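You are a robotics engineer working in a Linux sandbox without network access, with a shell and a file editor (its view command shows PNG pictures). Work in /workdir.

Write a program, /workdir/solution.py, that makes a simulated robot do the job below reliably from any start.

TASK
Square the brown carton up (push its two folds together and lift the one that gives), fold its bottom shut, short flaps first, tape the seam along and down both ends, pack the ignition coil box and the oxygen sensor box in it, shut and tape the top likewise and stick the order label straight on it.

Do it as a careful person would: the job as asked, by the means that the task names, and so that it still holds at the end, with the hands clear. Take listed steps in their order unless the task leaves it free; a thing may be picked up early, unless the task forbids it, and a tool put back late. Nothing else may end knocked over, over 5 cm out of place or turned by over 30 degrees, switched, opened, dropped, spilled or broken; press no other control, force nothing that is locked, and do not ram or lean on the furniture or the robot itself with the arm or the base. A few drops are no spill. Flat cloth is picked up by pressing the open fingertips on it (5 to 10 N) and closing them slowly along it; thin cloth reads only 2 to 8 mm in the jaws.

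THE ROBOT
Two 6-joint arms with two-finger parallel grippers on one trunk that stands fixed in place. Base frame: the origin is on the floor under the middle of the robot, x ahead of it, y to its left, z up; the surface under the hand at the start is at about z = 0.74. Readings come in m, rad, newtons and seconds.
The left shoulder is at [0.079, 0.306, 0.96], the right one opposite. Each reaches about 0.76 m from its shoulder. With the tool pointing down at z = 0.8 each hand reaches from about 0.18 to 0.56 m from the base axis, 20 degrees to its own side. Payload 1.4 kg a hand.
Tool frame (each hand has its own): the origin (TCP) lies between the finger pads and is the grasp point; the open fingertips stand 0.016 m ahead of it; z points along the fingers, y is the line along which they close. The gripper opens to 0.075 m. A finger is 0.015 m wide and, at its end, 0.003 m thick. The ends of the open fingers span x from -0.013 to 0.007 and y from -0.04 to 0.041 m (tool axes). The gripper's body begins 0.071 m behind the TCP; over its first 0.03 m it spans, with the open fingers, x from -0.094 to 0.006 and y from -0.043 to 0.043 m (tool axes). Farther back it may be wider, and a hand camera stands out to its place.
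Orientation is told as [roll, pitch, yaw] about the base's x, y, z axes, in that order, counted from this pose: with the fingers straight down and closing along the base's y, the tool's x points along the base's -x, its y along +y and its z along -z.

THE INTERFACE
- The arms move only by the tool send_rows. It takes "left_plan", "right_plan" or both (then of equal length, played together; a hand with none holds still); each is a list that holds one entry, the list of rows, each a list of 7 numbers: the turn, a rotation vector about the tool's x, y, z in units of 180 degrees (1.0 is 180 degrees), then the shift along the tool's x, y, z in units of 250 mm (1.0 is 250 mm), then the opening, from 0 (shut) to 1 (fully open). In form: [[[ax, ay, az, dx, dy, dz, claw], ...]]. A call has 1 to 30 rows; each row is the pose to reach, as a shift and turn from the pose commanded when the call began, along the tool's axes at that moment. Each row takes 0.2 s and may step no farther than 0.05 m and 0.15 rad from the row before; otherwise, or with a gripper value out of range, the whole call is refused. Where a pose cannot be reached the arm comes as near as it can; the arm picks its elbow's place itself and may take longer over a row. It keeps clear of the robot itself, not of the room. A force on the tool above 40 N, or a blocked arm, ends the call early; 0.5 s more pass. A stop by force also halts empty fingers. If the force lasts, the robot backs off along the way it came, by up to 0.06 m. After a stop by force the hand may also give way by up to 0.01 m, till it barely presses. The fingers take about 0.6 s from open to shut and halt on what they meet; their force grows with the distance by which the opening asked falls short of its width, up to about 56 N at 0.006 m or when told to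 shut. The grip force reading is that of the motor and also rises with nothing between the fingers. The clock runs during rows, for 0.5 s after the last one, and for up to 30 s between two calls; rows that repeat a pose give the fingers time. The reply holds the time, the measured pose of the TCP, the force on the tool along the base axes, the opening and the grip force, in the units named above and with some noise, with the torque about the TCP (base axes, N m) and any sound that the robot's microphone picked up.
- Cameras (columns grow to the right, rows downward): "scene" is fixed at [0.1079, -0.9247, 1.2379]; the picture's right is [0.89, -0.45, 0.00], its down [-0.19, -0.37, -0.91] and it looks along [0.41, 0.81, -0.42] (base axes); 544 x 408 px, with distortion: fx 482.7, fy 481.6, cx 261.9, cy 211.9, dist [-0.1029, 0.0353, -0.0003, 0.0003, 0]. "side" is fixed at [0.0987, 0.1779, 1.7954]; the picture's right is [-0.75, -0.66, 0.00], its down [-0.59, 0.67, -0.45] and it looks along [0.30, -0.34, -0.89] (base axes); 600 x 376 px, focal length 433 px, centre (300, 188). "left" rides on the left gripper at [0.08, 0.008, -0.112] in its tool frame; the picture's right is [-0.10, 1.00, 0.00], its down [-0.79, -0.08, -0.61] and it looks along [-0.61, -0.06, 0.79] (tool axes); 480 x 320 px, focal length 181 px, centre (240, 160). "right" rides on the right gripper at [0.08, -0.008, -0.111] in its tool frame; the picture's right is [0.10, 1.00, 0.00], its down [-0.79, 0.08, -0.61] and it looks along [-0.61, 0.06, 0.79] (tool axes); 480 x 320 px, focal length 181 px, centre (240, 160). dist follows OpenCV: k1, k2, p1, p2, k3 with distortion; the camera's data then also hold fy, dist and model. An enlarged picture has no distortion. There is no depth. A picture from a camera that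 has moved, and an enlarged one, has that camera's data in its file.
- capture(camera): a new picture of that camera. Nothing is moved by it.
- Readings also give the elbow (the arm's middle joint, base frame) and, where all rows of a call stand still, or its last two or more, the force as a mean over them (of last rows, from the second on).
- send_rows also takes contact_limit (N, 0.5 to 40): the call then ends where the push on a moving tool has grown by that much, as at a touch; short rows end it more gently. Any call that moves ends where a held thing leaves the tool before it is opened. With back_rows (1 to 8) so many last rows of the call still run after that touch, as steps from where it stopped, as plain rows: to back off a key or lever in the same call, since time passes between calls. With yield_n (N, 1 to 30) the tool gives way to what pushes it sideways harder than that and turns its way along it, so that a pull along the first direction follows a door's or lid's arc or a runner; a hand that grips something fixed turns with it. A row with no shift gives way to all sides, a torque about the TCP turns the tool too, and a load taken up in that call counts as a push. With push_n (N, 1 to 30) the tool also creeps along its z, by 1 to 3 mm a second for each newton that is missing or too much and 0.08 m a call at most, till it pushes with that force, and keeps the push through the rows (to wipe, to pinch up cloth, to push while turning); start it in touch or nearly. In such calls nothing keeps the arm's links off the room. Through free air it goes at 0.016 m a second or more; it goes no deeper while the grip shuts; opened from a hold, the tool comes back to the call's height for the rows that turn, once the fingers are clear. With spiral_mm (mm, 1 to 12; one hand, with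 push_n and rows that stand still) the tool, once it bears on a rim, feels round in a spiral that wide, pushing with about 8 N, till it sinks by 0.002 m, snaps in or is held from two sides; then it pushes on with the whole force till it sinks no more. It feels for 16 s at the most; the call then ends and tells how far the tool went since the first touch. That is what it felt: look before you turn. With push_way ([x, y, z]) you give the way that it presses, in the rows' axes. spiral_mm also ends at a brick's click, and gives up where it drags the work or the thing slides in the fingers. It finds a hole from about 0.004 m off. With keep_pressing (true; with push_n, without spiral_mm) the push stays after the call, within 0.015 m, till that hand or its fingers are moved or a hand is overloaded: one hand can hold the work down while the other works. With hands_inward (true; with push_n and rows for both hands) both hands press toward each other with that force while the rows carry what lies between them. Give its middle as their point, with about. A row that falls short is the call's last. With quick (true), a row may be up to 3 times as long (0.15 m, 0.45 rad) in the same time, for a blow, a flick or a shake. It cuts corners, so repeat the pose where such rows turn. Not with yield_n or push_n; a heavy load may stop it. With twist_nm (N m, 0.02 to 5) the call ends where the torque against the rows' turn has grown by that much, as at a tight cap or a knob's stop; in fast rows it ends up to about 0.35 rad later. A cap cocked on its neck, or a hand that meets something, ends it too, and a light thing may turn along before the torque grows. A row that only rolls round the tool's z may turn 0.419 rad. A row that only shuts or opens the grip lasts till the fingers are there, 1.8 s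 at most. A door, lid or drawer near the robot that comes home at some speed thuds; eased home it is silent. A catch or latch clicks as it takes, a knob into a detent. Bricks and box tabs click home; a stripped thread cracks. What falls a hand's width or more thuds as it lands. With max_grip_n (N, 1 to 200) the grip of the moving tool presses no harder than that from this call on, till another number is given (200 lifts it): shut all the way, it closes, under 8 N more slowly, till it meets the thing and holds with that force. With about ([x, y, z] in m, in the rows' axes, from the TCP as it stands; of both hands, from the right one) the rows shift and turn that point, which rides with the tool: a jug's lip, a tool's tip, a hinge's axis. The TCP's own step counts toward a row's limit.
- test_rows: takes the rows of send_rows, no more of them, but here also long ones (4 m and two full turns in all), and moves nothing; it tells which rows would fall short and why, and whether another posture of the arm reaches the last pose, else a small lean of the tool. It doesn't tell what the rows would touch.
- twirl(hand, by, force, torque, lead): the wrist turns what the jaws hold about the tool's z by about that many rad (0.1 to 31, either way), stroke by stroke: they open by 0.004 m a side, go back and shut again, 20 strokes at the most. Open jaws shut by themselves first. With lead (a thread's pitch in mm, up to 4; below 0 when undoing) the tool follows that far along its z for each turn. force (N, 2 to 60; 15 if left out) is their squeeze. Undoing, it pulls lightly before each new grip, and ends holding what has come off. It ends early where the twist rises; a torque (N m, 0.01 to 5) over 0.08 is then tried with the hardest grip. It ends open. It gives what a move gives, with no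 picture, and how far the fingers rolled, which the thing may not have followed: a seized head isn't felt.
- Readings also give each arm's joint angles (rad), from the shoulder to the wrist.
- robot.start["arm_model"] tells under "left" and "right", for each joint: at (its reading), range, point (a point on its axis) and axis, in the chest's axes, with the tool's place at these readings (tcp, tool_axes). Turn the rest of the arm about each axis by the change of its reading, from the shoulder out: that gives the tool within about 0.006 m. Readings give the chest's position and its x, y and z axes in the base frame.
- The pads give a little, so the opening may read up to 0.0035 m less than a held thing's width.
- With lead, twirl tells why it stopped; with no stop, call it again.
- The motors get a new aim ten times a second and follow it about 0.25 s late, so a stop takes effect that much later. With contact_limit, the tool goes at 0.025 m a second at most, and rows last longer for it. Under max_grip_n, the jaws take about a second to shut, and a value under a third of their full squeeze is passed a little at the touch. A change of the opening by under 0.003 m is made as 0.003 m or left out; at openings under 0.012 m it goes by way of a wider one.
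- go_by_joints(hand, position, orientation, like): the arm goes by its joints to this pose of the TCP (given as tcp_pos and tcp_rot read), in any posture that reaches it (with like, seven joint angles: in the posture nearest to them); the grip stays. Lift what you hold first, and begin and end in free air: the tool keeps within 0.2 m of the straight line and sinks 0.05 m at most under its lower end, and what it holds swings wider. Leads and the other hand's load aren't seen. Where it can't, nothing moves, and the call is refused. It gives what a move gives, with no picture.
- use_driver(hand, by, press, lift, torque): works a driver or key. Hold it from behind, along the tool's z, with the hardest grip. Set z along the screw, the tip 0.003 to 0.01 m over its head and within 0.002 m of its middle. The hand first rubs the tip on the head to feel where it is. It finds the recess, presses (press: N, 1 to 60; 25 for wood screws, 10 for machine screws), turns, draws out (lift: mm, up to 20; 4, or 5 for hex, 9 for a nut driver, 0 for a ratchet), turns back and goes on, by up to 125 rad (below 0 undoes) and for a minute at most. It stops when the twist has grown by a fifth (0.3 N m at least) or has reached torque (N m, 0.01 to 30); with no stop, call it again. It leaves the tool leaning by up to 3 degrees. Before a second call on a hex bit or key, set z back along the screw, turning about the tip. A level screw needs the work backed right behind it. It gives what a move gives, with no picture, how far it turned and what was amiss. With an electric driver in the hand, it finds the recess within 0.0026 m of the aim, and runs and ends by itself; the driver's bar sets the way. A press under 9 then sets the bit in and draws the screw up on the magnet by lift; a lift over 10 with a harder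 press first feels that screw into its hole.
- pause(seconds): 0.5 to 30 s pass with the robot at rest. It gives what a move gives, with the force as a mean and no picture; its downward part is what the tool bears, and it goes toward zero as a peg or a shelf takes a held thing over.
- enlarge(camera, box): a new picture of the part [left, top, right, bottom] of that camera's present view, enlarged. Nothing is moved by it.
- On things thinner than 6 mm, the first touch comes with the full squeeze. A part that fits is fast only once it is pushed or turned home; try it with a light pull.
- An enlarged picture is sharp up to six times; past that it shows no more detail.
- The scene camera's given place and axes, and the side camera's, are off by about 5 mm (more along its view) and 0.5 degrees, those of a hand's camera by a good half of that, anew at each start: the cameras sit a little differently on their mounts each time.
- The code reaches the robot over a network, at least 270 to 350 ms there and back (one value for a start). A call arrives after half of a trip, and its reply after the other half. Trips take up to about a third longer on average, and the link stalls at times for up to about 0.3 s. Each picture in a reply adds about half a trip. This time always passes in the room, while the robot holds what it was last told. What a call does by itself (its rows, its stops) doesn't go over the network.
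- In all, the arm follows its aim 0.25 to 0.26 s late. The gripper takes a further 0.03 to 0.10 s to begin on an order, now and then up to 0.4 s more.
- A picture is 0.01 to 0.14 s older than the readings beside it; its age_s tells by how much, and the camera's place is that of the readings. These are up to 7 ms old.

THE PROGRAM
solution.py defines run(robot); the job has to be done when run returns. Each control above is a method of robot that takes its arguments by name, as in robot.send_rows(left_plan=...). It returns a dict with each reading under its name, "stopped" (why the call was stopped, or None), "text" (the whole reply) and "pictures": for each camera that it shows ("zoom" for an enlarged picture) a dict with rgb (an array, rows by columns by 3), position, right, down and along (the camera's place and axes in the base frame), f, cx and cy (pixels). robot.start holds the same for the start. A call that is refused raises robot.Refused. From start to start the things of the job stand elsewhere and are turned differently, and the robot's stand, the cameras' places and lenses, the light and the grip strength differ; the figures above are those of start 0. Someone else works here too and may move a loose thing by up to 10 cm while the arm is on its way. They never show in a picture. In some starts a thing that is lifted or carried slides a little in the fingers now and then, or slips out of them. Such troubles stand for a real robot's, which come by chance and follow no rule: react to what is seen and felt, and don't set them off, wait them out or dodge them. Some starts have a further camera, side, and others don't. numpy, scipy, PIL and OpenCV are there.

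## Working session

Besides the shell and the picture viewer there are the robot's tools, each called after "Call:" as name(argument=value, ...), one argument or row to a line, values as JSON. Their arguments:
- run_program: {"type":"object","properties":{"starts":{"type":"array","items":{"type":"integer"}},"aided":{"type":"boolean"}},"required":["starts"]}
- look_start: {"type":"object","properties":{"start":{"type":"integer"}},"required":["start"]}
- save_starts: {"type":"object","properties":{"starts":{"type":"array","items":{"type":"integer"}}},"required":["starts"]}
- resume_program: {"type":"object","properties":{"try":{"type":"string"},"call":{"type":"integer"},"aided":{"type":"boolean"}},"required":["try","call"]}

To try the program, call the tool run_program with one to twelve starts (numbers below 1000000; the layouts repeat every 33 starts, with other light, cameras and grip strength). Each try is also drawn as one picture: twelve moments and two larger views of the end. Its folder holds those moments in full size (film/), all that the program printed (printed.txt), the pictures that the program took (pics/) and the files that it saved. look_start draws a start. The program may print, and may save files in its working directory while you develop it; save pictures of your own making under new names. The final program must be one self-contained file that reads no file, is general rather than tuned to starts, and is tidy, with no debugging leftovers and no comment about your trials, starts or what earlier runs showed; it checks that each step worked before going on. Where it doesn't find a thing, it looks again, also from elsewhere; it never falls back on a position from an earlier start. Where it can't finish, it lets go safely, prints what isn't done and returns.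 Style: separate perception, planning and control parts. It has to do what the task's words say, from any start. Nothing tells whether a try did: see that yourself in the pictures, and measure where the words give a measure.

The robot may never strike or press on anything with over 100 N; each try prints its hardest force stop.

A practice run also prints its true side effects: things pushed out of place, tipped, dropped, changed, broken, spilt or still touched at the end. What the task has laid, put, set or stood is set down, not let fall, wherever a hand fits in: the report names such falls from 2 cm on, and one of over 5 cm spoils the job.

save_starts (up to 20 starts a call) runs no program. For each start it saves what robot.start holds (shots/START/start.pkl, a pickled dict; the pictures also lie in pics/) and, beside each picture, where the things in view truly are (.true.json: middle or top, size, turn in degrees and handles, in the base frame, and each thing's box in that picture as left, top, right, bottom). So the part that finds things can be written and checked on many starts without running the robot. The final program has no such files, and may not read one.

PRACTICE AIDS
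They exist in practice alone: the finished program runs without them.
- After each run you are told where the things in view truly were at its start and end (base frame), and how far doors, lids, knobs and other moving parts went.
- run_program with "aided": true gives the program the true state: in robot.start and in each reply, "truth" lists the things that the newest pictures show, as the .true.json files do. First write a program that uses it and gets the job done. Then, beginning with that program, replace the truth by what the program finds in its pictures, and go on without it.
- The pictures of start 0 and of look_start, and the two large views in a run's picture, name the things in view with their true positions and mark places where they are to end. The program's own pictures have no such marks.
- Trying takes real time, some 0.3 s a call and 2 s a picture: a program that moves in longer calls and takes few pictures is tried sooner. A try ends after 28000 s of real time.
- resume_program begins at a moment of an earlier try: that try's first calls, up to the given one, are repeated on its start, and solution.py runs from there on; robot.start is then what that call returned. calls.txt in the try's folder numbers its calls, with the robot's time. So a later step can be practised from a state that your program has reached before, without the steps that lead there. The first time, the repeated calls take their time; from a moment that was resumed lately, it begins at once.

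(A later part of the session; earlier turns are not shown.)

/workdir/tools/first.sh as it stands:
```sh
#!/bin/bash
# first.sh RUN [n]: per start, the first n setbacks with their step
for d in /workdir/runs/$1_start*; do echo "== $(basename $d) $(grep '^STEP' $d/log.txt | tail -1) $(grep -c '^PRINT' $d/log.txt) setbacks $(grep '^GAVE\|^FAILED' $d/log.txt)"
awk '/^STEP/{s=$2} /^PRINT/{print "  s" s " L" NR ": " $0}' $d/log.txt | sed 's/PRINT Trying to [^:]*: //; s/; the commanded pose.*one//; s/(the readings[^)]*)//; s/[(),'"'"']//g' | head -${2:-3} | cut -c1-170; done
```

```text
truly, at the start (base frame, m): ignition coil box middle [0.326, 0.003, 0.762], turned 90.0 degrees; brown carton inside top [0.44, -0.219, 0.818], turned -148.0 degrees; oxygen sensor box middle [0.446, -0.021, 0.76], turned -178.0 degrees; order label middle [0.527, 0.134, 0.815], turned -93.0 degrees; brown carton back bottom flap middle [0.29, -0.261, 0.751], turned to 0.0 degrees (shut 90.0, open 0.0); brown carton right bottom flap middle [0.267, -0.281, 0.744], turned to -0.0 degrees (shut 90.0, open 0.0); brown carton back wall middle [0.337, -0.337, 0.751], turned to 178.0 degrees (shut 90.0, open 0.0); brown carton right wall middle [0.312, -0.353, 0.744], turned to 2.0 degrees (shut 90.0, open 0.0); brown carton front bottom flap middle [0.417, -0.182, 0.742], turned to 0.0 degrees (shut 90.0, open 0.0); brown carton left bottom flap middle [0.444, -0.169, 0.748], turned to 0.0 degrees (shut 90.0, open 0.0); brown carton left wall middle [0.49, -0.241, 0.748], turned to 2.0 degrees (shut 90.0, open 0.0); brown carton back top flap middle [0.385, -0.412, 0.751], turned to 0.0 degrees (shut 90.0, open 0.0); brown carton right top flap middle [0.357, -0.424, 0.744], turned to -0.0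 degrees (shut 90.0, open 0.0); brown carton front top flap middle [0.511, -0.332, 0.742], turned to 0.0 degrees (shut 90.0, open 0.0); brown carton left top flap middle [0.535, -0.313, 0.748], turned to 0.0 degrees (shut 90.0, open 0.0); label feeder middle [0.56, 0.132, 0.777], turned -93.0 degrees
truly, at the end (base frame, m): brown carton middle [0.5, -0.209, 0.792], turned -77.0 degrees; ignition coil box middle [0.36, 0.092, 0.762], turned 166.0 degrees; brown carton inside top [0.425, -0.226, 0.748], turned -77.0 degrees; oxygen sensor box middle [0.432, 0.199, 0.76], turned 149.0 degrees; order label middle [0.527, 0.134, 0.815], turned -93.0 degrees; brown carton right top flap middle [0.449, -0.332, 0.877], turned to -0.1 degrees (shut 90.0, open 0.0); red tape gun middle [0.458, -0.655, 0.769], turned 25.0 degrees; brown carton right wall middle [0.449, -0.332, 0.792], turned to 89.1 degrees (shut 90.0, open 0.0); label feeder middle [0.56, 0.132, 0.777], turned -93.0 degrees; brown carton back top flap middle [0.351, -0.245, 0.881], turned to 1.1 degrees (shut 90.0, open 0.0); brown carton left top flap middle [0.401, -0.124, 0.877], turned to 1.1 degrees (shut 90.0, open 0.0); brown carton front top flap middle [0.499, -0.209, 0.881], turned to 0.5 degrees (shut 90.0, open 0.0); brown carton right bottom flap middle [0.44, -0.294, 0.746], turned to 89.9 degrees (shut 90.0, open 0.0); brown carton left wall middle [0.401, -0.123, 0.792], turned to 89.1 degrees (shut 90.0, open 0.0); brown carton back wall middle [0.35, -0.246, 0.792], turned to 90.9 degrees (shut 90.0, open 0.0); leaflet middle [0.721, -0.353, 0.873], turned -104.0 degrees
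truly, parts that move: brown carton back bottom flap turns from 90 (shut) to 0 (open) degrees: 0 at the start, -10.8 to 90.3 on the way, 90.2 at the end; brown carton right bottom flap turns from 90 (shut) to 0 (open) degrees: -0 at the start, -0 to 135.6 on the way, 89.9 at the end; brown carton back wall turns from 90 (shut) to 0 (open) degrees: 178 at the start, 45 to 178 on the way, 90.9 at the end; brown carton right wall turns from 90 (shut) to 0 (open) degrees: 2 at the start, 2 to 135 on the way, 89.1 at the end; brown carton front bottom flap turns from 90 (shut) to 0 (open) degrees: 0 at the start, 0 to 90.3 on the way, 90.2 at the end; brown carton left bottom flap turns from 90 (shut) to 0 (open) degrees: 0 at the start, 0 to 133.3 on the way, 89.9 at the end; brown carton left wall turns from 90 (shut) to 0 (open) degrees: 2 at the start, 2 to 135 on the way, 89.1 at the end; brown carton back top flap turns from 90 (shut) to 0 (open) degrees: 0 at the start, 0 to 1.9 on the way, 1.1 at the end

start 8: the program ran to its end; ended at 1215 s after 456 calls; force stops 0; side effects: none; picture: runs/063_start8/film.png
truly, at the start (base frame, m): brown carton middle [0.452, -0.275, 0.742], turned -105.0 degrees; ignition coil box middle [0.394, 0.082, 0.762], turned 89.0 degrees; brown carton inside top [0.408, -0.263, 0.818], turned -105.0 degrees; oxygen sensor box middle [0.476, -0.075, 0.76], turned 127.0 degrees; order label middle [0.621, 0.02, 0.815], turned -131.0 degrees; brown carton back bottom flap middle [0.327, -0.397, 0.751], turned to 0.0 degrees (shut 90.0, open 0.0); brown carton front bottom flap middle [0.366, -0.252, 0.742], turned to 0.0 degrees (shut 90.0, open 0.0); brown carton left bottom flap middle [0.377, -0.224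, 0.748], turned to 0.0 degrees (shut 90.0, open 0.0); brown carton right bottom flap middle [0.323, -0.427, 0.744], turned to -0.0 degrees (shut 90.0, open 0.0); brown carton back wall middle [0.413, -0.42, 0.751], turned to 178.0 degrees (shut 90.0, open 0.0); brown carton left wall middle [0.459, -0.246, 0.748], turned to 2.0 degrees (shut 90.0, open 0.0); brown carton right wall middle [0.405, -0.449, 0.744], turned to 2.0 degrees (shut 90.0, open 0.0); brown carton back top flap middle [0.499, -0.442, 0.751], turned to 0.0 degrees (shut 90.0, open 0.0); brown carton front top flap middle [0.537, -0.298, 0.742], turned to 0.0 degrees (shut 90.0, open 0.0); brown carton left top flap middle [0.541, -0.267, 0.748], turned to 0.0 degrees (shut 90.0, open 0.0); brown carton right top flap middle [0.488, -0.471, 0.744], turned to -0.0 degrees (shut 90.0, open 0.0)
truly, at the end (base frame, m): brown carton middle [0.459, -0.053, 0.792], turned -42.0 degrees; order label middle [0.377, -0.14, 0.845], turned -132.0 degrees; brown carton back top flap middle [0.382, -0.139, 0.843], turned to 90.2 degrees (shut 90.0, open 0.0); brown carton right top flap middle [0.458, -0.157, 0.839], turned to 89.9 degrees (shut 90.0, open 0.0); brown carton back wall middle [0.356, -0.168, 0.792], turned to 90.8 degrees (shut 90.0, open 0.0); brown carton left top flap middle [0.357, -0.064, 0.839], turned to 89.9 degrees (shut 90.0, open 0.0); brown carton front top flap middle [0.433, -0.081, 0.843], turned to 90.2 degrees (shut 90.0, open 0.0); brown carton right wall middle [0.486, -0.182, 0.792], turned to 89.2 degrees (shut 90.0, open 0.0); brown carton left wall middle [0.328, -0.038, 0.792], turned to 89.2 degrees (shut 90.0, open 0.0); label feeder middle [0.646, -0.001, 0.777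], turned -131.0 degrees
truly, parts that move: brown carton back bottom flap turns from 90 (shut) to 0 (open) degrees: 0 at the start, -11.2 to 90.3 on the way, 90 at the end; brown carton front bottom flap turns from 90 (shut) to 0 (open) degrees: 0 at the start, -0.5 to 90.3 on the way, 90 at the end; brown carton left bottom flap turns from 90 (shut) to 0 (open) degrees: 0 at the start, 0 to 135.6 on the way, 89.7 at the end; brown carton right bottom flap turns from 90 (shut) to 0 (open) degrees: -0 at the start, -0 to 135.4 on the way, 89.7 at the end; brown carton back wall turns from 90 (shut) to 0 (open) degrees: 178 at the start, 45 to 178 on the way, 90.8 at the end; brown carton left wall turns from 90 (shut) to 0 (open) degrees: 2 at the start, 2 to 135 on the way, 89.2 at the end; brown carton right wall turns from 90 (shut) to 0 (open) degrees: 2 at the start, 2 to 135 on the way, 89.2 at the end; brown carton back top flap turns from 90 (shut) to 0 (open) degrees: 0 at the start, -1.2 to 90.3 on the way, 90.2 at the end

start 17: the program ran to its end; ended at 1271 s after 475 calls; force stops 0; side effects: none; picture: runs/063_start17/film.png
truly, at the start (base frame, m): brown carton middle [0.494, -0.172, 0.742], turned -70.0 degrees; ignition coil box middle [0.502, 0.119, 0.762], turned -113.0 degrees; brown carton inside top [0.452, -0.187, 0.818], turned -70.0 degrees; oxygen sensor box middle [0.668, -0.002, 0.76], turned -137.0 degrees; order label middle [0.657, 0.19, 0.815], turned -111.0 degrees; brown carton left bottom flap middle [0.404, -0.172, 0.748], turned to 0.0 degrees (shut 90.0, open 0.0); brown carton front bottom flap middle [0.411, -0.202, 0.742], turned to 0.0 degrees (shut 90.0, open 0.0); brown carton left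 wall middle [0.484, -0.143, 0.748], turned to 2.0 degrees (shut 90.0, open 0.0); brown carton back bottom flap middle [0.462, -0.343, 0.751], turned to 0.0 degrees (shut 90.0, open 0.0); brown carton left top flap middle [0.564, -0.114, 0.748], turned to 0.0 degrees (shut 90.0, open 0.0); brown carton front top flap middle [0.578, -0.141, 0.742], turned to 0.0 degrees (shut 90.0, open 0.0); brown carton right bottom flap middle [0.476, -0.37, 0.744], turned to -0.0 degrees (shut 90.0, open 0.0); brown carton back wall middle [0.546, -0.312, 0.751], turned to 178.0 degrees (shut 90.0, open 0.0); brown carton right wall middle [0.556, -0.341, 0.744], turned to 2.0 degrees (shut 90.0, open 0.0); brown carton back top flap middle [0.629, -0.282, 0.751], turned to 0.0 degrees (shut 90.0, open 0.0)
truly, at the end (base frame, m): brown carton middle [0.485, -0.054, 0.792], turned -40.0 degrees; order label middle [0.406, -0.147, 0.845], turned -129.0 degrees; brown carton back top flap middle [0.412, -0.144, 0.843], turned to 90.2 degrees (shut 90.0, open 0.0); brown carton left top flap middle [0.385, -0.069, 0.839], turned to 89.9 degrees (shut 90.0, open 0.0); brown carton back wall middle [0.388, -0.173, 0.792], turned to 91.0 degrees (shut 90.0, open 0.0); brown carton right top flap middle [0.489, -0.158, 0.839], turned to 89.9 degrees (shut 90.0, open 0.0); brown carton front top flap middle [0.461, -0.083, 0.843], turned to 90.2 degrees (shut 90.0, open 0.0); brown carton left wall middle [0.355, -0.045, 0.792], turned to 89.0 degrees (shut 90.0, open 0.0); brown carton right wall middle [0.518, -0.183, 0.792], turned to 89.0 degrees (shut 90.0, open 0.0)
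truly, parts that move: brown carton left bottom flap turns from 90 (shut) to 0 (open) degrees: 0 at the start, 0 to 134.9 on the way, 89.7 at the end; brown carton front bottom flap turns from 90 (shut) to 0 (open) degrees: 0 at the start, 0 to 90.3 on the way, 90 at the end; brown carton left wall turns from 90 (shut) to 0 (open) degrees: 2 at the start, 2 to 135 on the way, 89 at the end; brown carton back bottom flap turns from 90 (shut) to 0 (open) degrees: 0 at the start, -10.1 to 90.3 on the way, 90 at the end; brown carton left top flap turns from 90 (shut) to 0 (open) degrees: 0 at the start, 0 to 127.1 on the way, 89.9 at the end; brown carton front top flap turns from 90 (shut) to 0 (open) degrees: 0 at the start, -10.8 to 90.3 on the way, 90.2 at the end; brown carton right bottom flap turns from 90 (shut) to 0 (open) degrees: -0 at the start, -0.1 to 136.1 on the way, 89.7 at the end; brown carton back wall turns from 90 (shut) to 0 (open) degrees: 178 at the start, 45 to 178 on the way, 91 at the end

start 24: the program ran to its end; ended at 930 s after 377 calls; force stops 0; side effects: none; picture: runs/063_start24/film.png
truly, at the start (base frame, m): brown carton middle [0.464, -0.144, 0.742], turned -12.0 degrees; ignition coil box middle [0.38, 0.105, 0.762], turned -92.0 degrees; brown carton inside top [0.454, -0.188, 0.818], turned -12.0 degrees; oxygen sensor box middle [0.519, 0.093, 0.76], turned -91.0 degrees; order label middle [0.589, 0.087, 0.815], turned -92.0 degrees; brown carton left wall middle [0.434, -0.138, 0.748], turned to 2.0 degrees (shut 90.0, open 0.0); brown carton left bottom flap middle [0.416, -0.221, 0.748], turned to 0.0 degrees (shut 90.0, open 0.0); brown carton left top flap middle [0.452, -0.055,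 0.748], turned to 0.0 degrees (shut 90.0, open 0.0); brown carton front bottom flap middle [0.445, -0.231, 0.742], turned to 0.0 degrees (shut 90.0, open 0.0); brown carton front top flap middle [0.482, -0.058, 0.742], turned to 0.0 degrees (shut 90.0, open 0.0); brown carton back wall middle [0.61, -0.176, 0.751], turned to 178.0 degrees (shut 90.0, open 0.0); brown carton back bottom flap middle [0.591, -0.263, 0.751], turned to 0.0 degrees (shut 90.0, open 0.0); brown carton back top flap middle [0.629, -0.089, 0.751], turned to 0.0 degrees (shut 90.0, open 0.0); brown carton right bottom flap middle [0.622, -0.266, 0.744], turned to -0.0 degrees (shut 90.0, open 0.0); label feeder middle [0.622, 0.086, 0.777], turned -92.0 degrees
truly, at the end (base frame, m): brown carton middle [0.387, -0.154, 0.866], turned -40.0 degrees; ignition coil box middle [0.384, 0.177, 0.762], turned -91.0 degrees; brown carton inside top [0.436, -0.095, 0.911], turned -40.0 degrees; oxygen sensor box middle [0.483, 0.152, 0.76], turned -91.0 degrees; order label middle [0.589, 0.087, 0.815], turned -92.0 degrees; brown carton left bottom flap middle [0.384, -0.052, 0.913], turned to 90.0 degrees (shut 90.0, open 0.0); brown carton back bottom flap middle [0.463, -0.067, 0.917], turned to 90.3 degrees (shut 90.0, open 0.0); brown carton front bottom flap middle [0.412, -0.125, 0.917], turned to 90.3 degrees (shut 90.0, open 0.0); brown carton left wall middle [0.356, -0.027, 0.866], turned to 89.1 degrees (shut 90.0, open 0.0); brown carton right bottom flap middle [0.49, -0.14, 0.913], turned to 90.0 degrees (shut 90.0, open 0.0); brown carton back wall middle [0.488, -0.038, 0.866], turned to 90.9 degrees (shut 90.0, open 0.0); brown carton left top flap middle [0.356, -0.028, 0.782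], turned to 1.2 degrees (shut 90.0, open 0.0); brown carton right wall middle [0.519, -0.165, 0.866], turned to 89.1 degrees (shut 90.0, open 0.0); brown carton back top flap middle [0.487, -0.039, 0.778], turned to 2.0 degrees (shut 90.0, open 0.0); brown carton front top flap middle [0.387, -0.154, 0.778], turned to -0.0 degrees (shut 90.0, open 0.0); brown carton right top flap middle [0.519, -0.165, 0.782], turned to -0.0 degrees (shut 90.0, open 0.0)
truly, parts that move: brown carton left wall turns from 90 (shut) to 0 (open) degrees: 2 at the start, 2 to 135 on the way, 89.1 at the end; brown carton left bottom flap turns from 90 (shut) to 0 (open) degrees: 0 at the start, 0 to 135.9 on the way, 90 at the end; brown carton left top flap turns from 90 (shut) to 0 (open) degrees: 0 at the start, 0 to 6.3 on the way, 1.2 at the end; brown carton front bottom flap turns from 90 (shut) to 0 (open) degrees: 0 at the start, 0 to 90.3 on the way, 90.3 at the end; brown carton front top flap turns from 90 (shut) to 0 (open) degrees: 0 at the start, -1.4 to 1.8 on the way, -0 at the end; brown carton back wall turns from 90 (shut) to 0 (open) degrees: 178 at the start, 45 to 178 on the way, 90.9 at the end; brown carton back bottom flap turns from 90 (shut) to 0 (open) degrees: 0 at the start, -10.7 to 90.3 on the way, 90.3 at the end; brown carton back top flap turns from 90 (shut) to 0 (open) degrees: 0 at the start, -2.9 to 2.3 on the way, 2 at the end

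start 25: the program ran to its end; ended at 332 s after 173 calls; force stops 0; side effects: none; picture: runs/063_start25/film.png
truly, at the start (base frame, m): brown carton middle [0.431, -0.244, 0.742], turned -113.0 degrees; ignition coil box middle [0.426, 0.196, 0.762], turned 117.0 degrees; brown carton inside top [0.39, -0.227, 0.818], turned -113.0 degrees; oxygen sensor box middle [0.417, -0.031, 0.76], turned -132.0 degrees; order label middle [0.554, 0.071, 0.815], turned -126.0 degrees; brown carton front bottom flap middle [0.349, -0.21, 0.742], turned to 0.0 degrees (shut 90.0, open 0.0); brown carton left bottom flap middle [0.365, -0.183, 0.748], turned to 0.0 degrees (shut 90.0, open 0.0); brown carton back bottom flap middle [0.292, -0.348, 0.751], turned to 0.0 degrees (shut 90.0, open 0.0); brown carton left wall middle [0.443, -0.216, 0.748], turned to 2.0 degrees (shut 90.0, open 0.0); brown carton back wall middle [0.373, -0.382, 0.751], turned to 178.0 degrees (shut 90.0, open 0.0); brown carton left top flap middle [0.521, -0.249, 0.748], turned to 0.0 degrees (shut 90.0, open 0.0); brown carton front top flap middle [0.513, -0.278, 0.742], turned to 0.0 degrees (shut 90.0, open 0.0); brown carton back top flap middle [0.455, -0.416, 0.751], turned to 0.0 degrees (shut 90.0, open 0.0)
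truly, at the end (base frame, m): brown carton middle [0.346, -0.179, 0.742], turned -77.0 degrees; ignition coil box middle [0.426, 0.196, 0.762], turned 117.0 degrees; oxygen sensor box middle [0.538, 0.199, 0.76], turned -105.0 degrees; order label middle [0.554, 0.071, 0.815], turned -126.0 degrees; brown carton right wall middle [0.371, -0.289, 0.818], turned to 85.6 degrees (shut 90.0, open 0.0); brown carton right bottom flap middle [0.289, -0.308, 0.818], turned to 0.0 degrees (shut 90.0, open 0.0); brown carton left top flap middle [0.405, -0.062, 0.819], turned to 1.1 degrees (shut 90.0, open 0.0); brown carton left wall middle [0.322, -0.08, 0.819], turned to 85.6 degrees (shut 90.0, open 0.0); brown carton back top flap middle [0.435, -0.17, 0.895], turned to 0.1 degrees (shut 90.0, open 0.0); brown carton back wall middle [0.348, -0.19, 0.895], turned to 94.4 degrees (shut 90.0, open 0.0); brown carton back bottom flap middle [0.262, -0.21, 0.895], turned to 0.1 degrees (shut 90.0, open 0.0); brown carton right top flap middle [0.454, -0.27, 0.818], turned to -1.3 degrees (shut 90.0, open 0.0); brown carton left bottom flap middle [0.24, -0.1, 0.819], turned to 0.4 degrees (shut 90.0, open 0.0); red tape gun middle [0.412, -0.648, 0.769], turned 25.0 degrees; label feeder middle [0.58, 0.052, 0.777], turned -126.0 degrees; brown carton front top flap middle [0.432, -0.159, 0.742], turned to 1.0 degrees (shut 90.0, open 0.0)
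truly, parts that move: brown carton front bottom flap turns from 90 (shut) to 0 (open) degrees: 0 at the start, 0 to 0 on the way, 0 at the end; brown carton left bottom flap turns from 90 (shut) to 0 (open) degrees: 0 at the start, 0 to 0.4 on the way, 0.4 at the end; brown carton back bottom flap turns from 90 (shut) to 0 (open) degrees: 0 at the start, 0 to 0.1 on the way, 0.1 at the end; brown carton left wall turns from 90 (shut) to 0 (open) degrees: 2 at the start, 2 to 135 on the way, 85.6 at the end; brown carton back wall turns from 90 (shut) to 0 (open) degrees: 178 at the start, 45 to 178 on the way, 94.4 at the end; brown carton left top flap turns from 90 (shut) to 0 (open) degrees: 0 at the start, 0 to 4.2 on the way, 1.1 at the end; brown carton front top flap turns from 90 (shut) to 0 (open) degrees: 0 at the start, 0 to 1.3 on the way, 1 at the end; brown carton back top flap turns from 90 (shut) to 0 (open) degrees: 0 at the start, 0 to 0.1 on the way, 0.1 at the end

start 26: the program ran to its end; ended at 1206 s after 452 calls; force stops 0; side effects: none; picture: runs/063_start26/film.png
truly, at the start (base frame, m): brown carton middle [0.472, -0.144, 0.742], turned -99.0 degrees; ignition coil box middle [0.429, 0.086, 0.762], turned 173.0 degrees; brown carton inside top [0.428, -0.137, 0.818], turned -99.0 degrees; oxygen sensor box middle [0.441, 0.211, 0.76], turned 152.0 degrees; order label middle [0.659, 0.147, 0.815], turned -85.0 degrees; brown carton front bottom flap middle [0.385, -0.13, 0.742], turned to 0.0 degrees (shut 90.0, open 0.0); brown carton left bottom flap middle [0.394, -0.101, 0.748], turned to 0.0 degrees (shut 90.0, open 0.0); brown carton back bottom flap middle [0.36, -0.277, 0.751], turned to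 0.0 degrees (shut 90.0, open 0.0); brown carton left wall middle [0.477, -0.114, 0.748], turned to 2.0 degrees (shut 90.0, open 0.0); brown carton right bottom flap middle [0.359, -0.308, 0.744], turned to -0.0 degrees (shut 90.0, open 0.0); brown carton back wall middle [0.448, -0.292, 0.751], turned to 178.0 degrees (shut 90.0, open 0.0); brown carton right wall middle [0.443, -0.322, 0.744], turned to 2.0 degrees (shut 90.0, open 0.0); brown carton left top flap middle [0.561, -0.128, 0.748], turned to 0.0 degrees (shut 90.0, open 0.0); brown carton front top flap middle [0.56, -0.159, 0.742], turned to 0.0 degrees (shut 90.0, open 0.0); brown carton back top flap middle [0.536, -0.307, 0.751], turned to 0.0 degrees (shut 90.0, open 0.0); brown carton right top flap middle [0.527, -0.336, 0.744], turned to -0.0 degrees (shut 90.0, open 0.0)
truly, at the end (base frame, m): brown carton middle [0.464, -0.049, 0.792], turned -39.0 degrees; order label middle [0.389, -0.136, 0.845], turned -129.0 degrees; brown carton back top flap middle [0.391, -0.139, 0.843], turned to 90.2 degrees (shut 90.0, open 0.0); brown carton back wall middle [0.367, -0.169, 0.792], turned to 90.3 degrees (shut 90.0, open 0.0); brown carton right top flap middle [0.468, -0.152, 0.839], turned to 89.9 degrees (shut 90.0, open 0.0); brown carton left top flap middle [0.362, -0.065, 0.839], turned to 89.9 degrees (shut 90.0, open 0.0); brown carton front top flap middle [0.44, -0.079, 0.843], turned to 90.2 degrees (shut 90.0, open 0.0); brown carton right wall middle [0.498, -0.177, 0.792], turned to 89.7 degrees (shut 90.0, open 0.0); brown carton left wall middle [0.332, -0.042, 0.792], turned to 89.7 degrees (shut 90.0, open 0.0); brown carton back bottom flap middle [0.391, -0.139, 0.742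], turned to 90.0 degrees (shut 90.0, open 0.0); red tape gun middle [0.525, -0.521, 0.769], turned 10.0 degrees
truly, parts that move: brown carton front bottom flap turns from 90 (shut) to 0 (open) degrees: 0 at the start, -0.5 to 90.3 on the way, 90 at the end; brown carton left bottom flap turns from 90 (shut) to 0 (open) degrees: 0 at the start, 0 to 132.2 on the way, 89.7 at the end; brown carton back bottom flap turns from 90 (shut) to 0 (open) degrees: 0 at the start, -11.9 to 90.3 on the way, 90 at the end; brown carton left wall turns from 90 (shut) to 0 (open) degrees: 2 at the start, 2 to 135 on the way, 89.7 at the end; brown carton right bottom flap turns from 90 (shut) to 0 (open) degrees: -0 at the start, -0 to 132.4 on the way, 89.7 at the end; brown carton back wall turns from 90 (shut) to 0 (open) degrees: 178 at the start, 45 to 178 on the way, 90.3 at the end; brown carton right wall turns from 90 (shut) to 0 (open) degrees: 2 at the start, 2 to 135 on the way, 89.7 at the end; brown carton left top flap turns from 90 (shut) to 0 (open) degrees: 0 at the start, 0 to 126.9 on the way, 89.9 at the end

start 28: the program ran to its end; ended at 1129 s after 417 calls; force stops 0; side effects: none; picture: runs/063_start28/film.png
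truly, at the start (base frame, m): brown carton middle [0.479, -0.088, 0.742], turned -64.0 degrees; ignition coil box middle [0.386, 0.193, 0.762], turned -91.0 degrees; brown carton inside top [0.439, -0.107, 0.818], turned -64.0 degrees; oxygen sensor box middle [0.517, 0.222, 0.76], turned -10.0 degrees; order label middle [0.632, 0.299, 0.815], turned -103.0 degrees; brown carton left bottom flap middle [0.389, -0.098, 0.748], turned to 0.0 degrees (shut 90.0, open 0.0); brown carton front bottom flap middle [0.399, -0.127, 0.742], turned to 0.0 degrees (shut 90.0, open 0.0); brown carton left wall middle [0.466, -0.061, 0.748], turned to 2.0 degrees (shut 90.0, open 0.0); brown carton back bottom flap middle [0.465, -0.262, 0.751], turned to 0.0 degrees (shut 90.0, open 0.0); brown carton left top flap middle [0.542, -0.024, 0.748], turned to 0.0 degrees (shut 90.0, open 0.0); brown carton front top flap middle [0.559, -0.049, 0.742], turned to 0.0 degrees (shut 90.0, open 0.0); brown carton back wall middle [0.545, -0.223, 0.751], turned to 178.0 degrees (shut 90.0, open 0.0); brown carton right bottom flap middle [0.481, -0.287, 0.744], turned to -0.0 degrees (shut 90.0, open 0.0); brown carton right wall middle [0.558, -0.25, 0.744], turned to 2.0 degrees (shut 90.0, open 0.0); brown carton back top flap middle [0.624, -0.184, 0.751], turned to 0.0 degrees (shut 90.0, open 0.0); brown carton right top flap middle [0.634, -0.212, 0.744], turned to -0.0 degrees (shut 90.0, open 0.0)
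truly, at the end (base frame, m): brown carton middle [0.489, -0.052, 0.792], turned -40.0 degrees; order label middle [0.412, -0.143, 0.845], turned -130.0 degrees; brown carton back top flap middle [0.417, -0.143, 0.843], turned to 90.2 degrees (shut 90.0, open 0.0); brown carton back wall middle [0.392, -0.172, 0.792], turned to 91.0 degrees (shut 90.0, open 0.0); brown carton left top flap middle [0.388, -0.068, 0.839], turned to 89.9 degrees (shut 90.0, open 0.0); brown carton right top flap middle [0.493, -0.157, 0.839], turned to 89.9 degrees (shut 90.0, open 0.0); brown carton front top flap middle [0.464, -0.082, 0.843], turned to 90.2 degrees (shut 90.0, open 0.0); brown carton left wall middle [0.358, -0.044, 0.792], turned to 89.0 degrees (shut 90.0, open 0.0); brown carton right wall middle [0.522, -0.181, 0.792], turned to 89.0 degrees (shut 90.0, open 0.0); brown carton back bottom flap middle [0.417, -0.143, 0.742], turned to 90.0 degrees (shut 90.0, open 0.0)
truly, parts that move: brown carton left bottom flap turns from 90 (shut) to 0 (open) degrees: 0 at the start, 0 to 136 on the way, 89.7 at the end; brown carton front bottom flap turns from 90 (shut) to 0 (open) degrees: 0 at the start, 0 to 90.3 on the way, 90 at the end; brown carton left wall turns from 90 (shut) to 0 (open) degrees: 2 at the start, 2 to 135 on the way, 89 at the end; brown carton back bottom flap turns from 90 (shut) to 0 (open) degrees: 0 at the start, -11.4 to 90.3 on the way, 90 at the end; brown carton left top flap turns from 90 (shut) to 0 (open) degrees: 0 at the start, 0 to 126.1 on the way, 89.9 at the end; brown carton front top flap turns from 90 (shut) to 0 (open) degrees: 0 at the start, -11.5 to 90.3 on the way, 90.2 at the end; brown carton back wall turns from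 90 (shut) to 0 (open) degrees: 178 at the start, 45 to 178 on the way, 91 at the end; brown carton right bottom flap turns from 90 (shut) to 0 (open) degrees: -0 at the start, -0.2 to 136.8 on the way, 89.7 at the end

start 29: the program ran to its end; ended at 1020 s after 437 calls; force stops 0; side effects: none; picture: runs/063_start29/film.png
truly, at the start (base frame, m): brown carton middle [0.502, -0.283, 0.742], turned -89.0 degrees; ignition coil box middle [0.361, -0.031, 0.762], turned 23.0 degrees; brown carton inside top [0.458, -0.284, 0.818], turned -89.0 degrees; oxygen sensor box middle [0.598, -0.014, 0.76], turned -169.0 degrees; order label middle [0.459, 0.135, 0.815], turned -99.0 degrees; brown carton left bottom flap middle [0.417, -0.254, 0.748], turned to 0.0 degrees (shut 90.0, open 0.0); brown carton front bottom flap middle [0.414, -0.284, 0.742], turned to 0.0 degrees (shut 90.0, open 0.0); brown carton back bottom flap middle [0.416, -0.434, 0.751], turned to 0.0 degrees (shut 90.0, open 0.0); brown carton left wall middle [0.502, -0.253, 0.748], turned to 2.0 degrees (shut 90.0, open 0.0); brown carton right bottom flap middle [0.42, -0.464, 0.744], turned to -0.0 degrees (shut 90.0, open 0.0); label feeder middle [0.491, 0.13, 0.777], turned -99.0 degrees; brown carton back wall middle [0.504, -0.433, 0.751], turned to 178.0 degrees (shut 90.0, open 0.0); brown carton right wall middle [0.505, -0.463, 0.744], turned to 2.0 degrees (shut 90.0, open 0.0); brown carton left top flap middle [0.587, -0.252, 0.748], turned to 0.0 degrees (shut 90.0, open 0.0); brown carton front top flap middle [0.591, -0.282, 0.742], turned to 0.0 degrees (shut 90.0, open 0.0); brown carton back top flap middle [0.593, -0.432, 0.751], turned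 to 0.0 degrees (shut 90.0, open 0.0)
truly, at the end (base frame, m): brown carton middle [0.374, -0.155, 0.866], turned -41.0 degrees; ignition coil box middle [0.345, 0.218, 0.762], turned 45.0 degrees; brown carton inside top [0.425, -0.097, 0.911], turned -41.0 degrees; oxygen sensor box middle [0.35, 0.104, 0.76], turned -165.0 degrees; order label middle [0.459, 0.135, 0.815], turned -99.0 degrees; brown carton left bottom flap middle [0.374, -0.053, 0.913], turned to 90.0 degrees (shut 90.0, open 0.0); brown carton left wall middle [0.346, -0.027, 0.866], turned to 88.9 degrees (shut 90.0, open 0.0); label feeder middle [0.491, 0.13, 0.777], turned -99.0 degrees; brown carton back bottom flap middle [0.453, -0.07, 0.917], turned to 90.3 degrees (shut 90.0, open 0.0); brown carton back wall middle [0.478, -0.041, 0.866], turned to 91.1 degrees (shut 90.0, open 0.0); brown carton left top flap middle [0.347, -0.027, 0.782], turned to 1.0 degrees (shut 90.0, open 0.0); brown carton front bottom flap middle [0.4, -0.126, 0.917], turned to 90.3 degrees (shut 90.0, open 0.0); brown carton back top flap middle [0.477, -0.042, 0.778], turned to 1.8 degrees (shut 90.0, open 0.0); brown carton right bottom flap middle [0.478, -0.143, 0.913], turned to 90.0 degrees (shut 90.0, open 0.0); brown carton right wall middle [0.506, -0.169, 0.866], turned to 88.9 degrees (shut 90.0, open 0.0); red tape gun middle [0.661, -0.343, 0.769], turned 101.0 degrees
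truly, parts that move: brown carton left bottom flap turns from 90 (shut) to 0 (open) degrees: 0 at the start, 0 to 135.4 on the way, 90 at the end; brown carton front bottom flap turns from 90 (shut) to 0 (open) degrees: 0 at the start, -0.1 to 90.3 on the way, 90.3 at the end; brown carton back bottom flap turns from 90 (shut) to 0 (open) degrees: 0 at the start, -11.4 to 90.3 on the way, 90.3 at the end; brown carton left wall turns from 90 (shut) to 0 (open) degrees: 2 at the start, 2 to 135 on the way, 88.9 at the end; brown carton right bottom flap turns from 90 (shut) to 0 (open) degrees: -0 at the start, -0 to 135.3 on the way, 90 at the end; brown carton back wall turns from 90 (shut) to 0 (open) degrees: 178 at the start, 45 to 178 on the way, 91.1 at the end; brown carton right wall turns from 90 (shut) to 0 (open) degrees: 2 at the start, 2 to 135 on the way, 88.9 at the end; brown carton left top flap turns from 90 (shut) to 0 (open) degrees: 0 at the start, 0 to 3.5 on the way, 1 at the end

start 30: the program ran to its end; ended at 937 s after 406 calls; force stops 0; side effects: wj coil box on the floor; picture: runs/063_start30/film.png
truly, at the start (base frame, m): brown carton middle [0.339, -0.052, 0.742], turned -76.0 degrees; ignition coil box middle [0.229, 0.162, 0.762], turned -77.0 degrees; brown carton inside top [0.296, -0.063, 0.818], turned -76.0 degrees; oxygen sensor box middle [0.382, 0.15, 0.76], turned -54.0 degrees; order label middle [0.517, 0.167, 0.815], turned -106.0 degrees; brown carton back wall middle [0.376, -0.197, 0.751], turned to 178.0 degrees (shut 90.0, open 0.0); brown carton back bottom flap middle [0.29, -0.219, 0.751], turned to 0.0 degrees (shut 90.0, open 0.0); brown carton front bottom flap middle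 [0.253, -0.074, 0.742], turned to 0.0 degrees (shut 90.0, open 0.0); brown carton left wall middle [0.332, -0.023, 0.748], turned to 2.0 degrees (shut 90.0, open 0.0); brown carton left bottom flap middle [0.25, -0.044, 0.748], turned to 0.0 degrees (shut 90.0, open 0.0); brown carton right wall middle [0.384, -0.227, 0.744], turned to 2.0 degrees (shut 90.0, open 0.0); brown carton right bottom flap middle [0.302, -0.248, 0.744], turned to -0.0 degrees (shut 90.0, open 0.0); brown carton back top flap middle [0.463, -0.176, 0.751], turned to 0.0 degrees (shut 90.0, open 0.0); brown carton front top flap middle [0.426, -0.03, 0.742], turned to 0.0 degrees (shut 90.0, open 0.0); brown carton left top flap middle [0.414, -0.002, 0.748], turned to 0.0 degrees (shut 90.0, open 0.0); brown carton right top flap middle [0.466, -0.206, 0.744], turned to -0.0 degrees (shut 90.0, open 0.0)
truly, at the end (base frame, m): brown carton middle [0.497, -0.206, 0.792], turned -77.0 degrees; brown carton inside top [0.422, -0.223, 0.748], turned -77.0 degrees; oxygen sensor box middle [0.382, 0.15, 0.76], turned -54.0 degrees; order label middle [0.517, 0.167, 0.815], turned -106.0 degrees; brown carton right top flap middle [0.447, -0.328, 0.877], turned to -0.0 degrees (shut 90.0, open 0.0); red tape gun middle [0.456, -0.614, 0.769], turned 24.0 degrees; label feeder middle [0.549, 0.158, 0.777], turned -106.0 degrees; brown carton right wall middle [0.446, -0.329, 0.792], turned to 89.1 degrees (shut 90.0, open 0.0); brown carton back top flap middle [0.348, -0.243, 0.881], turned to 0.9 degrees (shut 90.0, open 0.0); brown carton left top flap middle [0.399, -0.121, 0.877], turned to 1.0 degrees (shut 90.0, open 0.0); brown carton front top flap middle [0.497, -0.206, 0.881],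 turned to 0.5 degrees (shut 90.0, open 0.0); brown carton right bottom flap middle [0.437, -0.291, 0.746], turned to 89.9 degrees (shut 90.0, open 0.0); brown carton back wall middle [0.348, -0.243, 0.792], turned to 90.9 degrees (shut 90.0, open 0.0); brown carton left wall middle [0.398, -0.12, 0.792], turned to 89.1 degrees (shut 90.0, open 0.0); brown carton back bottom flap middle [0.385, -0.234, 0.742], turned to 90.2 degrees (shut 90.0, open 0.0); brown carton front bottom flap middle [0.46, -0.215, 0.742], turned to 90.2 degrees (shut 90.0, open 0.0)
truly, parts that move: brown carton back wall turns from 90 (shut) to 0 (open) degrees: 178 at the start, 45 to 178 on the way, 90.9 at the end; brown carton back bottom flap turns from 90 (shut) to 0 (open) degrees: 0 at the start, -10 to 90.3 on the way, 90.2 at the end; brown carton front bottom flap turns from 90 (shut) to 0 (open) degrees: 0 at the start, -0.4 to 90.3 on the way, 90.2 at the end; brown carton left wall turns from 90 (shut) to 0 (open) degrees: 2 at the start, 2 to 135 on the way, 89.1 at the end; brown carton left bottom flap turns from 90 (shut) to 0 (open) degrees: 0 at the start, 0 to 135.9 on the way, 89.9 at the end; brown carton right wall turns from 90 (shut) to 0 (open) degrees: 2 at the start, 2 to 135 on the way, 89.1 at the end; brown carton right bottom flap turns from 90 (shut) to 0 (open) degrees: -0 at the start, -0 to 136.4 on the way, 89.9 at the end; brown carton back top flap turns from 90 (shut) to 0 (open) degrees: 0 at the start, 0 to 1.3 on the way, 0.9 at the end
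```

```bash
cd /workdir && tools/first.sh 063 | cut -c1-220 | head -120; wc -l src/*.py
```

```text
== 063_start1 STEP 19 tape the top t=1007 call=392 real=2247 5 setbacks GAVE UP
  s14 L235: a pose is out of the right hands reach [pack 1927 go 1481 move 1429 play 2062]
  s19 L355: a stretch of the seam is bare [tape 1864 check_tape 1873]
  s19 L377: something holds the left hand back [tape 1845 go 1483]
== 063_start17 STEP 23 end t=1271 call=475 real=2846 1 setbacks 
  s11 L167: the carton is not to be seen [lay_down 1905 see 1507]
== 063_start24 STEP 10 tape the bottom t=470 call=198 real=1022 5 setbacks GAVE UP
  s1 L21: stopped in row 6 right hand: the held thing left the tool [park_gun 1660 carry 1627 take 1603 go 1481]
  s10 L200: an arm fell short of its aim [tape 1863 put 1614 leave 1617 release 1606]
  s10 L228: something holds the left hand back [tape 1845 go 1483]
== 063_start25 STEP 5 stand it on end t=147 call=64 real=325 5 setbacks GAVE UP
  s5 L58: an arm fell short of its aim [stand_up 1744 go 1481 move 1429 play 2062]
  s5 L78: an arm fell short of its aim [stand_up 1744 go 1481 move 1429 play 2062]
  s5 L98: an arm fell short of its aim [stand_up 1744 go 1481 move 1429 play 2062]
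== 063_start26 STEP 23 end t=1206 call=452 real=2720 0 setbacks 
== 063_start28 STEP 23 end t=1129 call=417 real=2607 0 setbacks 
== 063_start29 STEP 10 tape the bottom t=415 call=170 real=949 5 setbacks GAVE UP
  s10 L175: a stretch of the seam is bare [tape 1864 check_tape 1873]
  s10 L207: something holds the left hand back [tape 1845 go 1483]
  s10 L245: something holds the left hand back [tape 1845 go 1483]
== 063_start3 STEP 21 press the label down t=1269 call=471 real=2866 5 setbacks GAVE UP
  s14 L217: something holds the right hand back [pack 1928 go 1483]
  s15 L259: the flap has sprung back [fold_short 1785]
  s21 L380: the order label is not to be seen [press_label 1965 see 1507]
== 063_start30 STEP 13 pack the first box t=544 call=212 real=1322 5 setbacks GAVE UP
  s13 L190: an arm fell short of its aim [pack 1921 carry 1630 draw_near 1644 go 1481]
  s13 L220: an arm fell short of its aim [pack 1921 carry 1630 draw_near 1644 go 1481]
  s13 L254: the ignition coil box is not to be seen [pack 1921 carry 1630 draw_near 1642 confirm 1513]
== 063_start4 STEP 23 end t=1160 call=423 real=2652 0 setbacks 
== 063_start7 STEP 13 pack the first box t=599 call=236 real=1436 5 setbacks GAVE UP
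  s13 L208: a pose is out of the right hands reach [pack 1927 go 1481 move 1429 play 2062]
  s13 L244: a pose is out of the right hands reach [pack 1927 go 1481 move 1429 play 2062]
  s13 L280: a pose is out of the right hands reach [pack 1927 go 1481 move 1429 play 2062]
== 063_start8 STEP 23 end t=1215 call=456 real=2791 0 setbacks 
  168 src/a_geom.py
  235 src/b_things.py
  474 src/c_vision.py
  205 src/d_plan.py
  216 src/d_strokes.py
  148 src/e_control.py
  524 src/f_job.py
 1970 total
```

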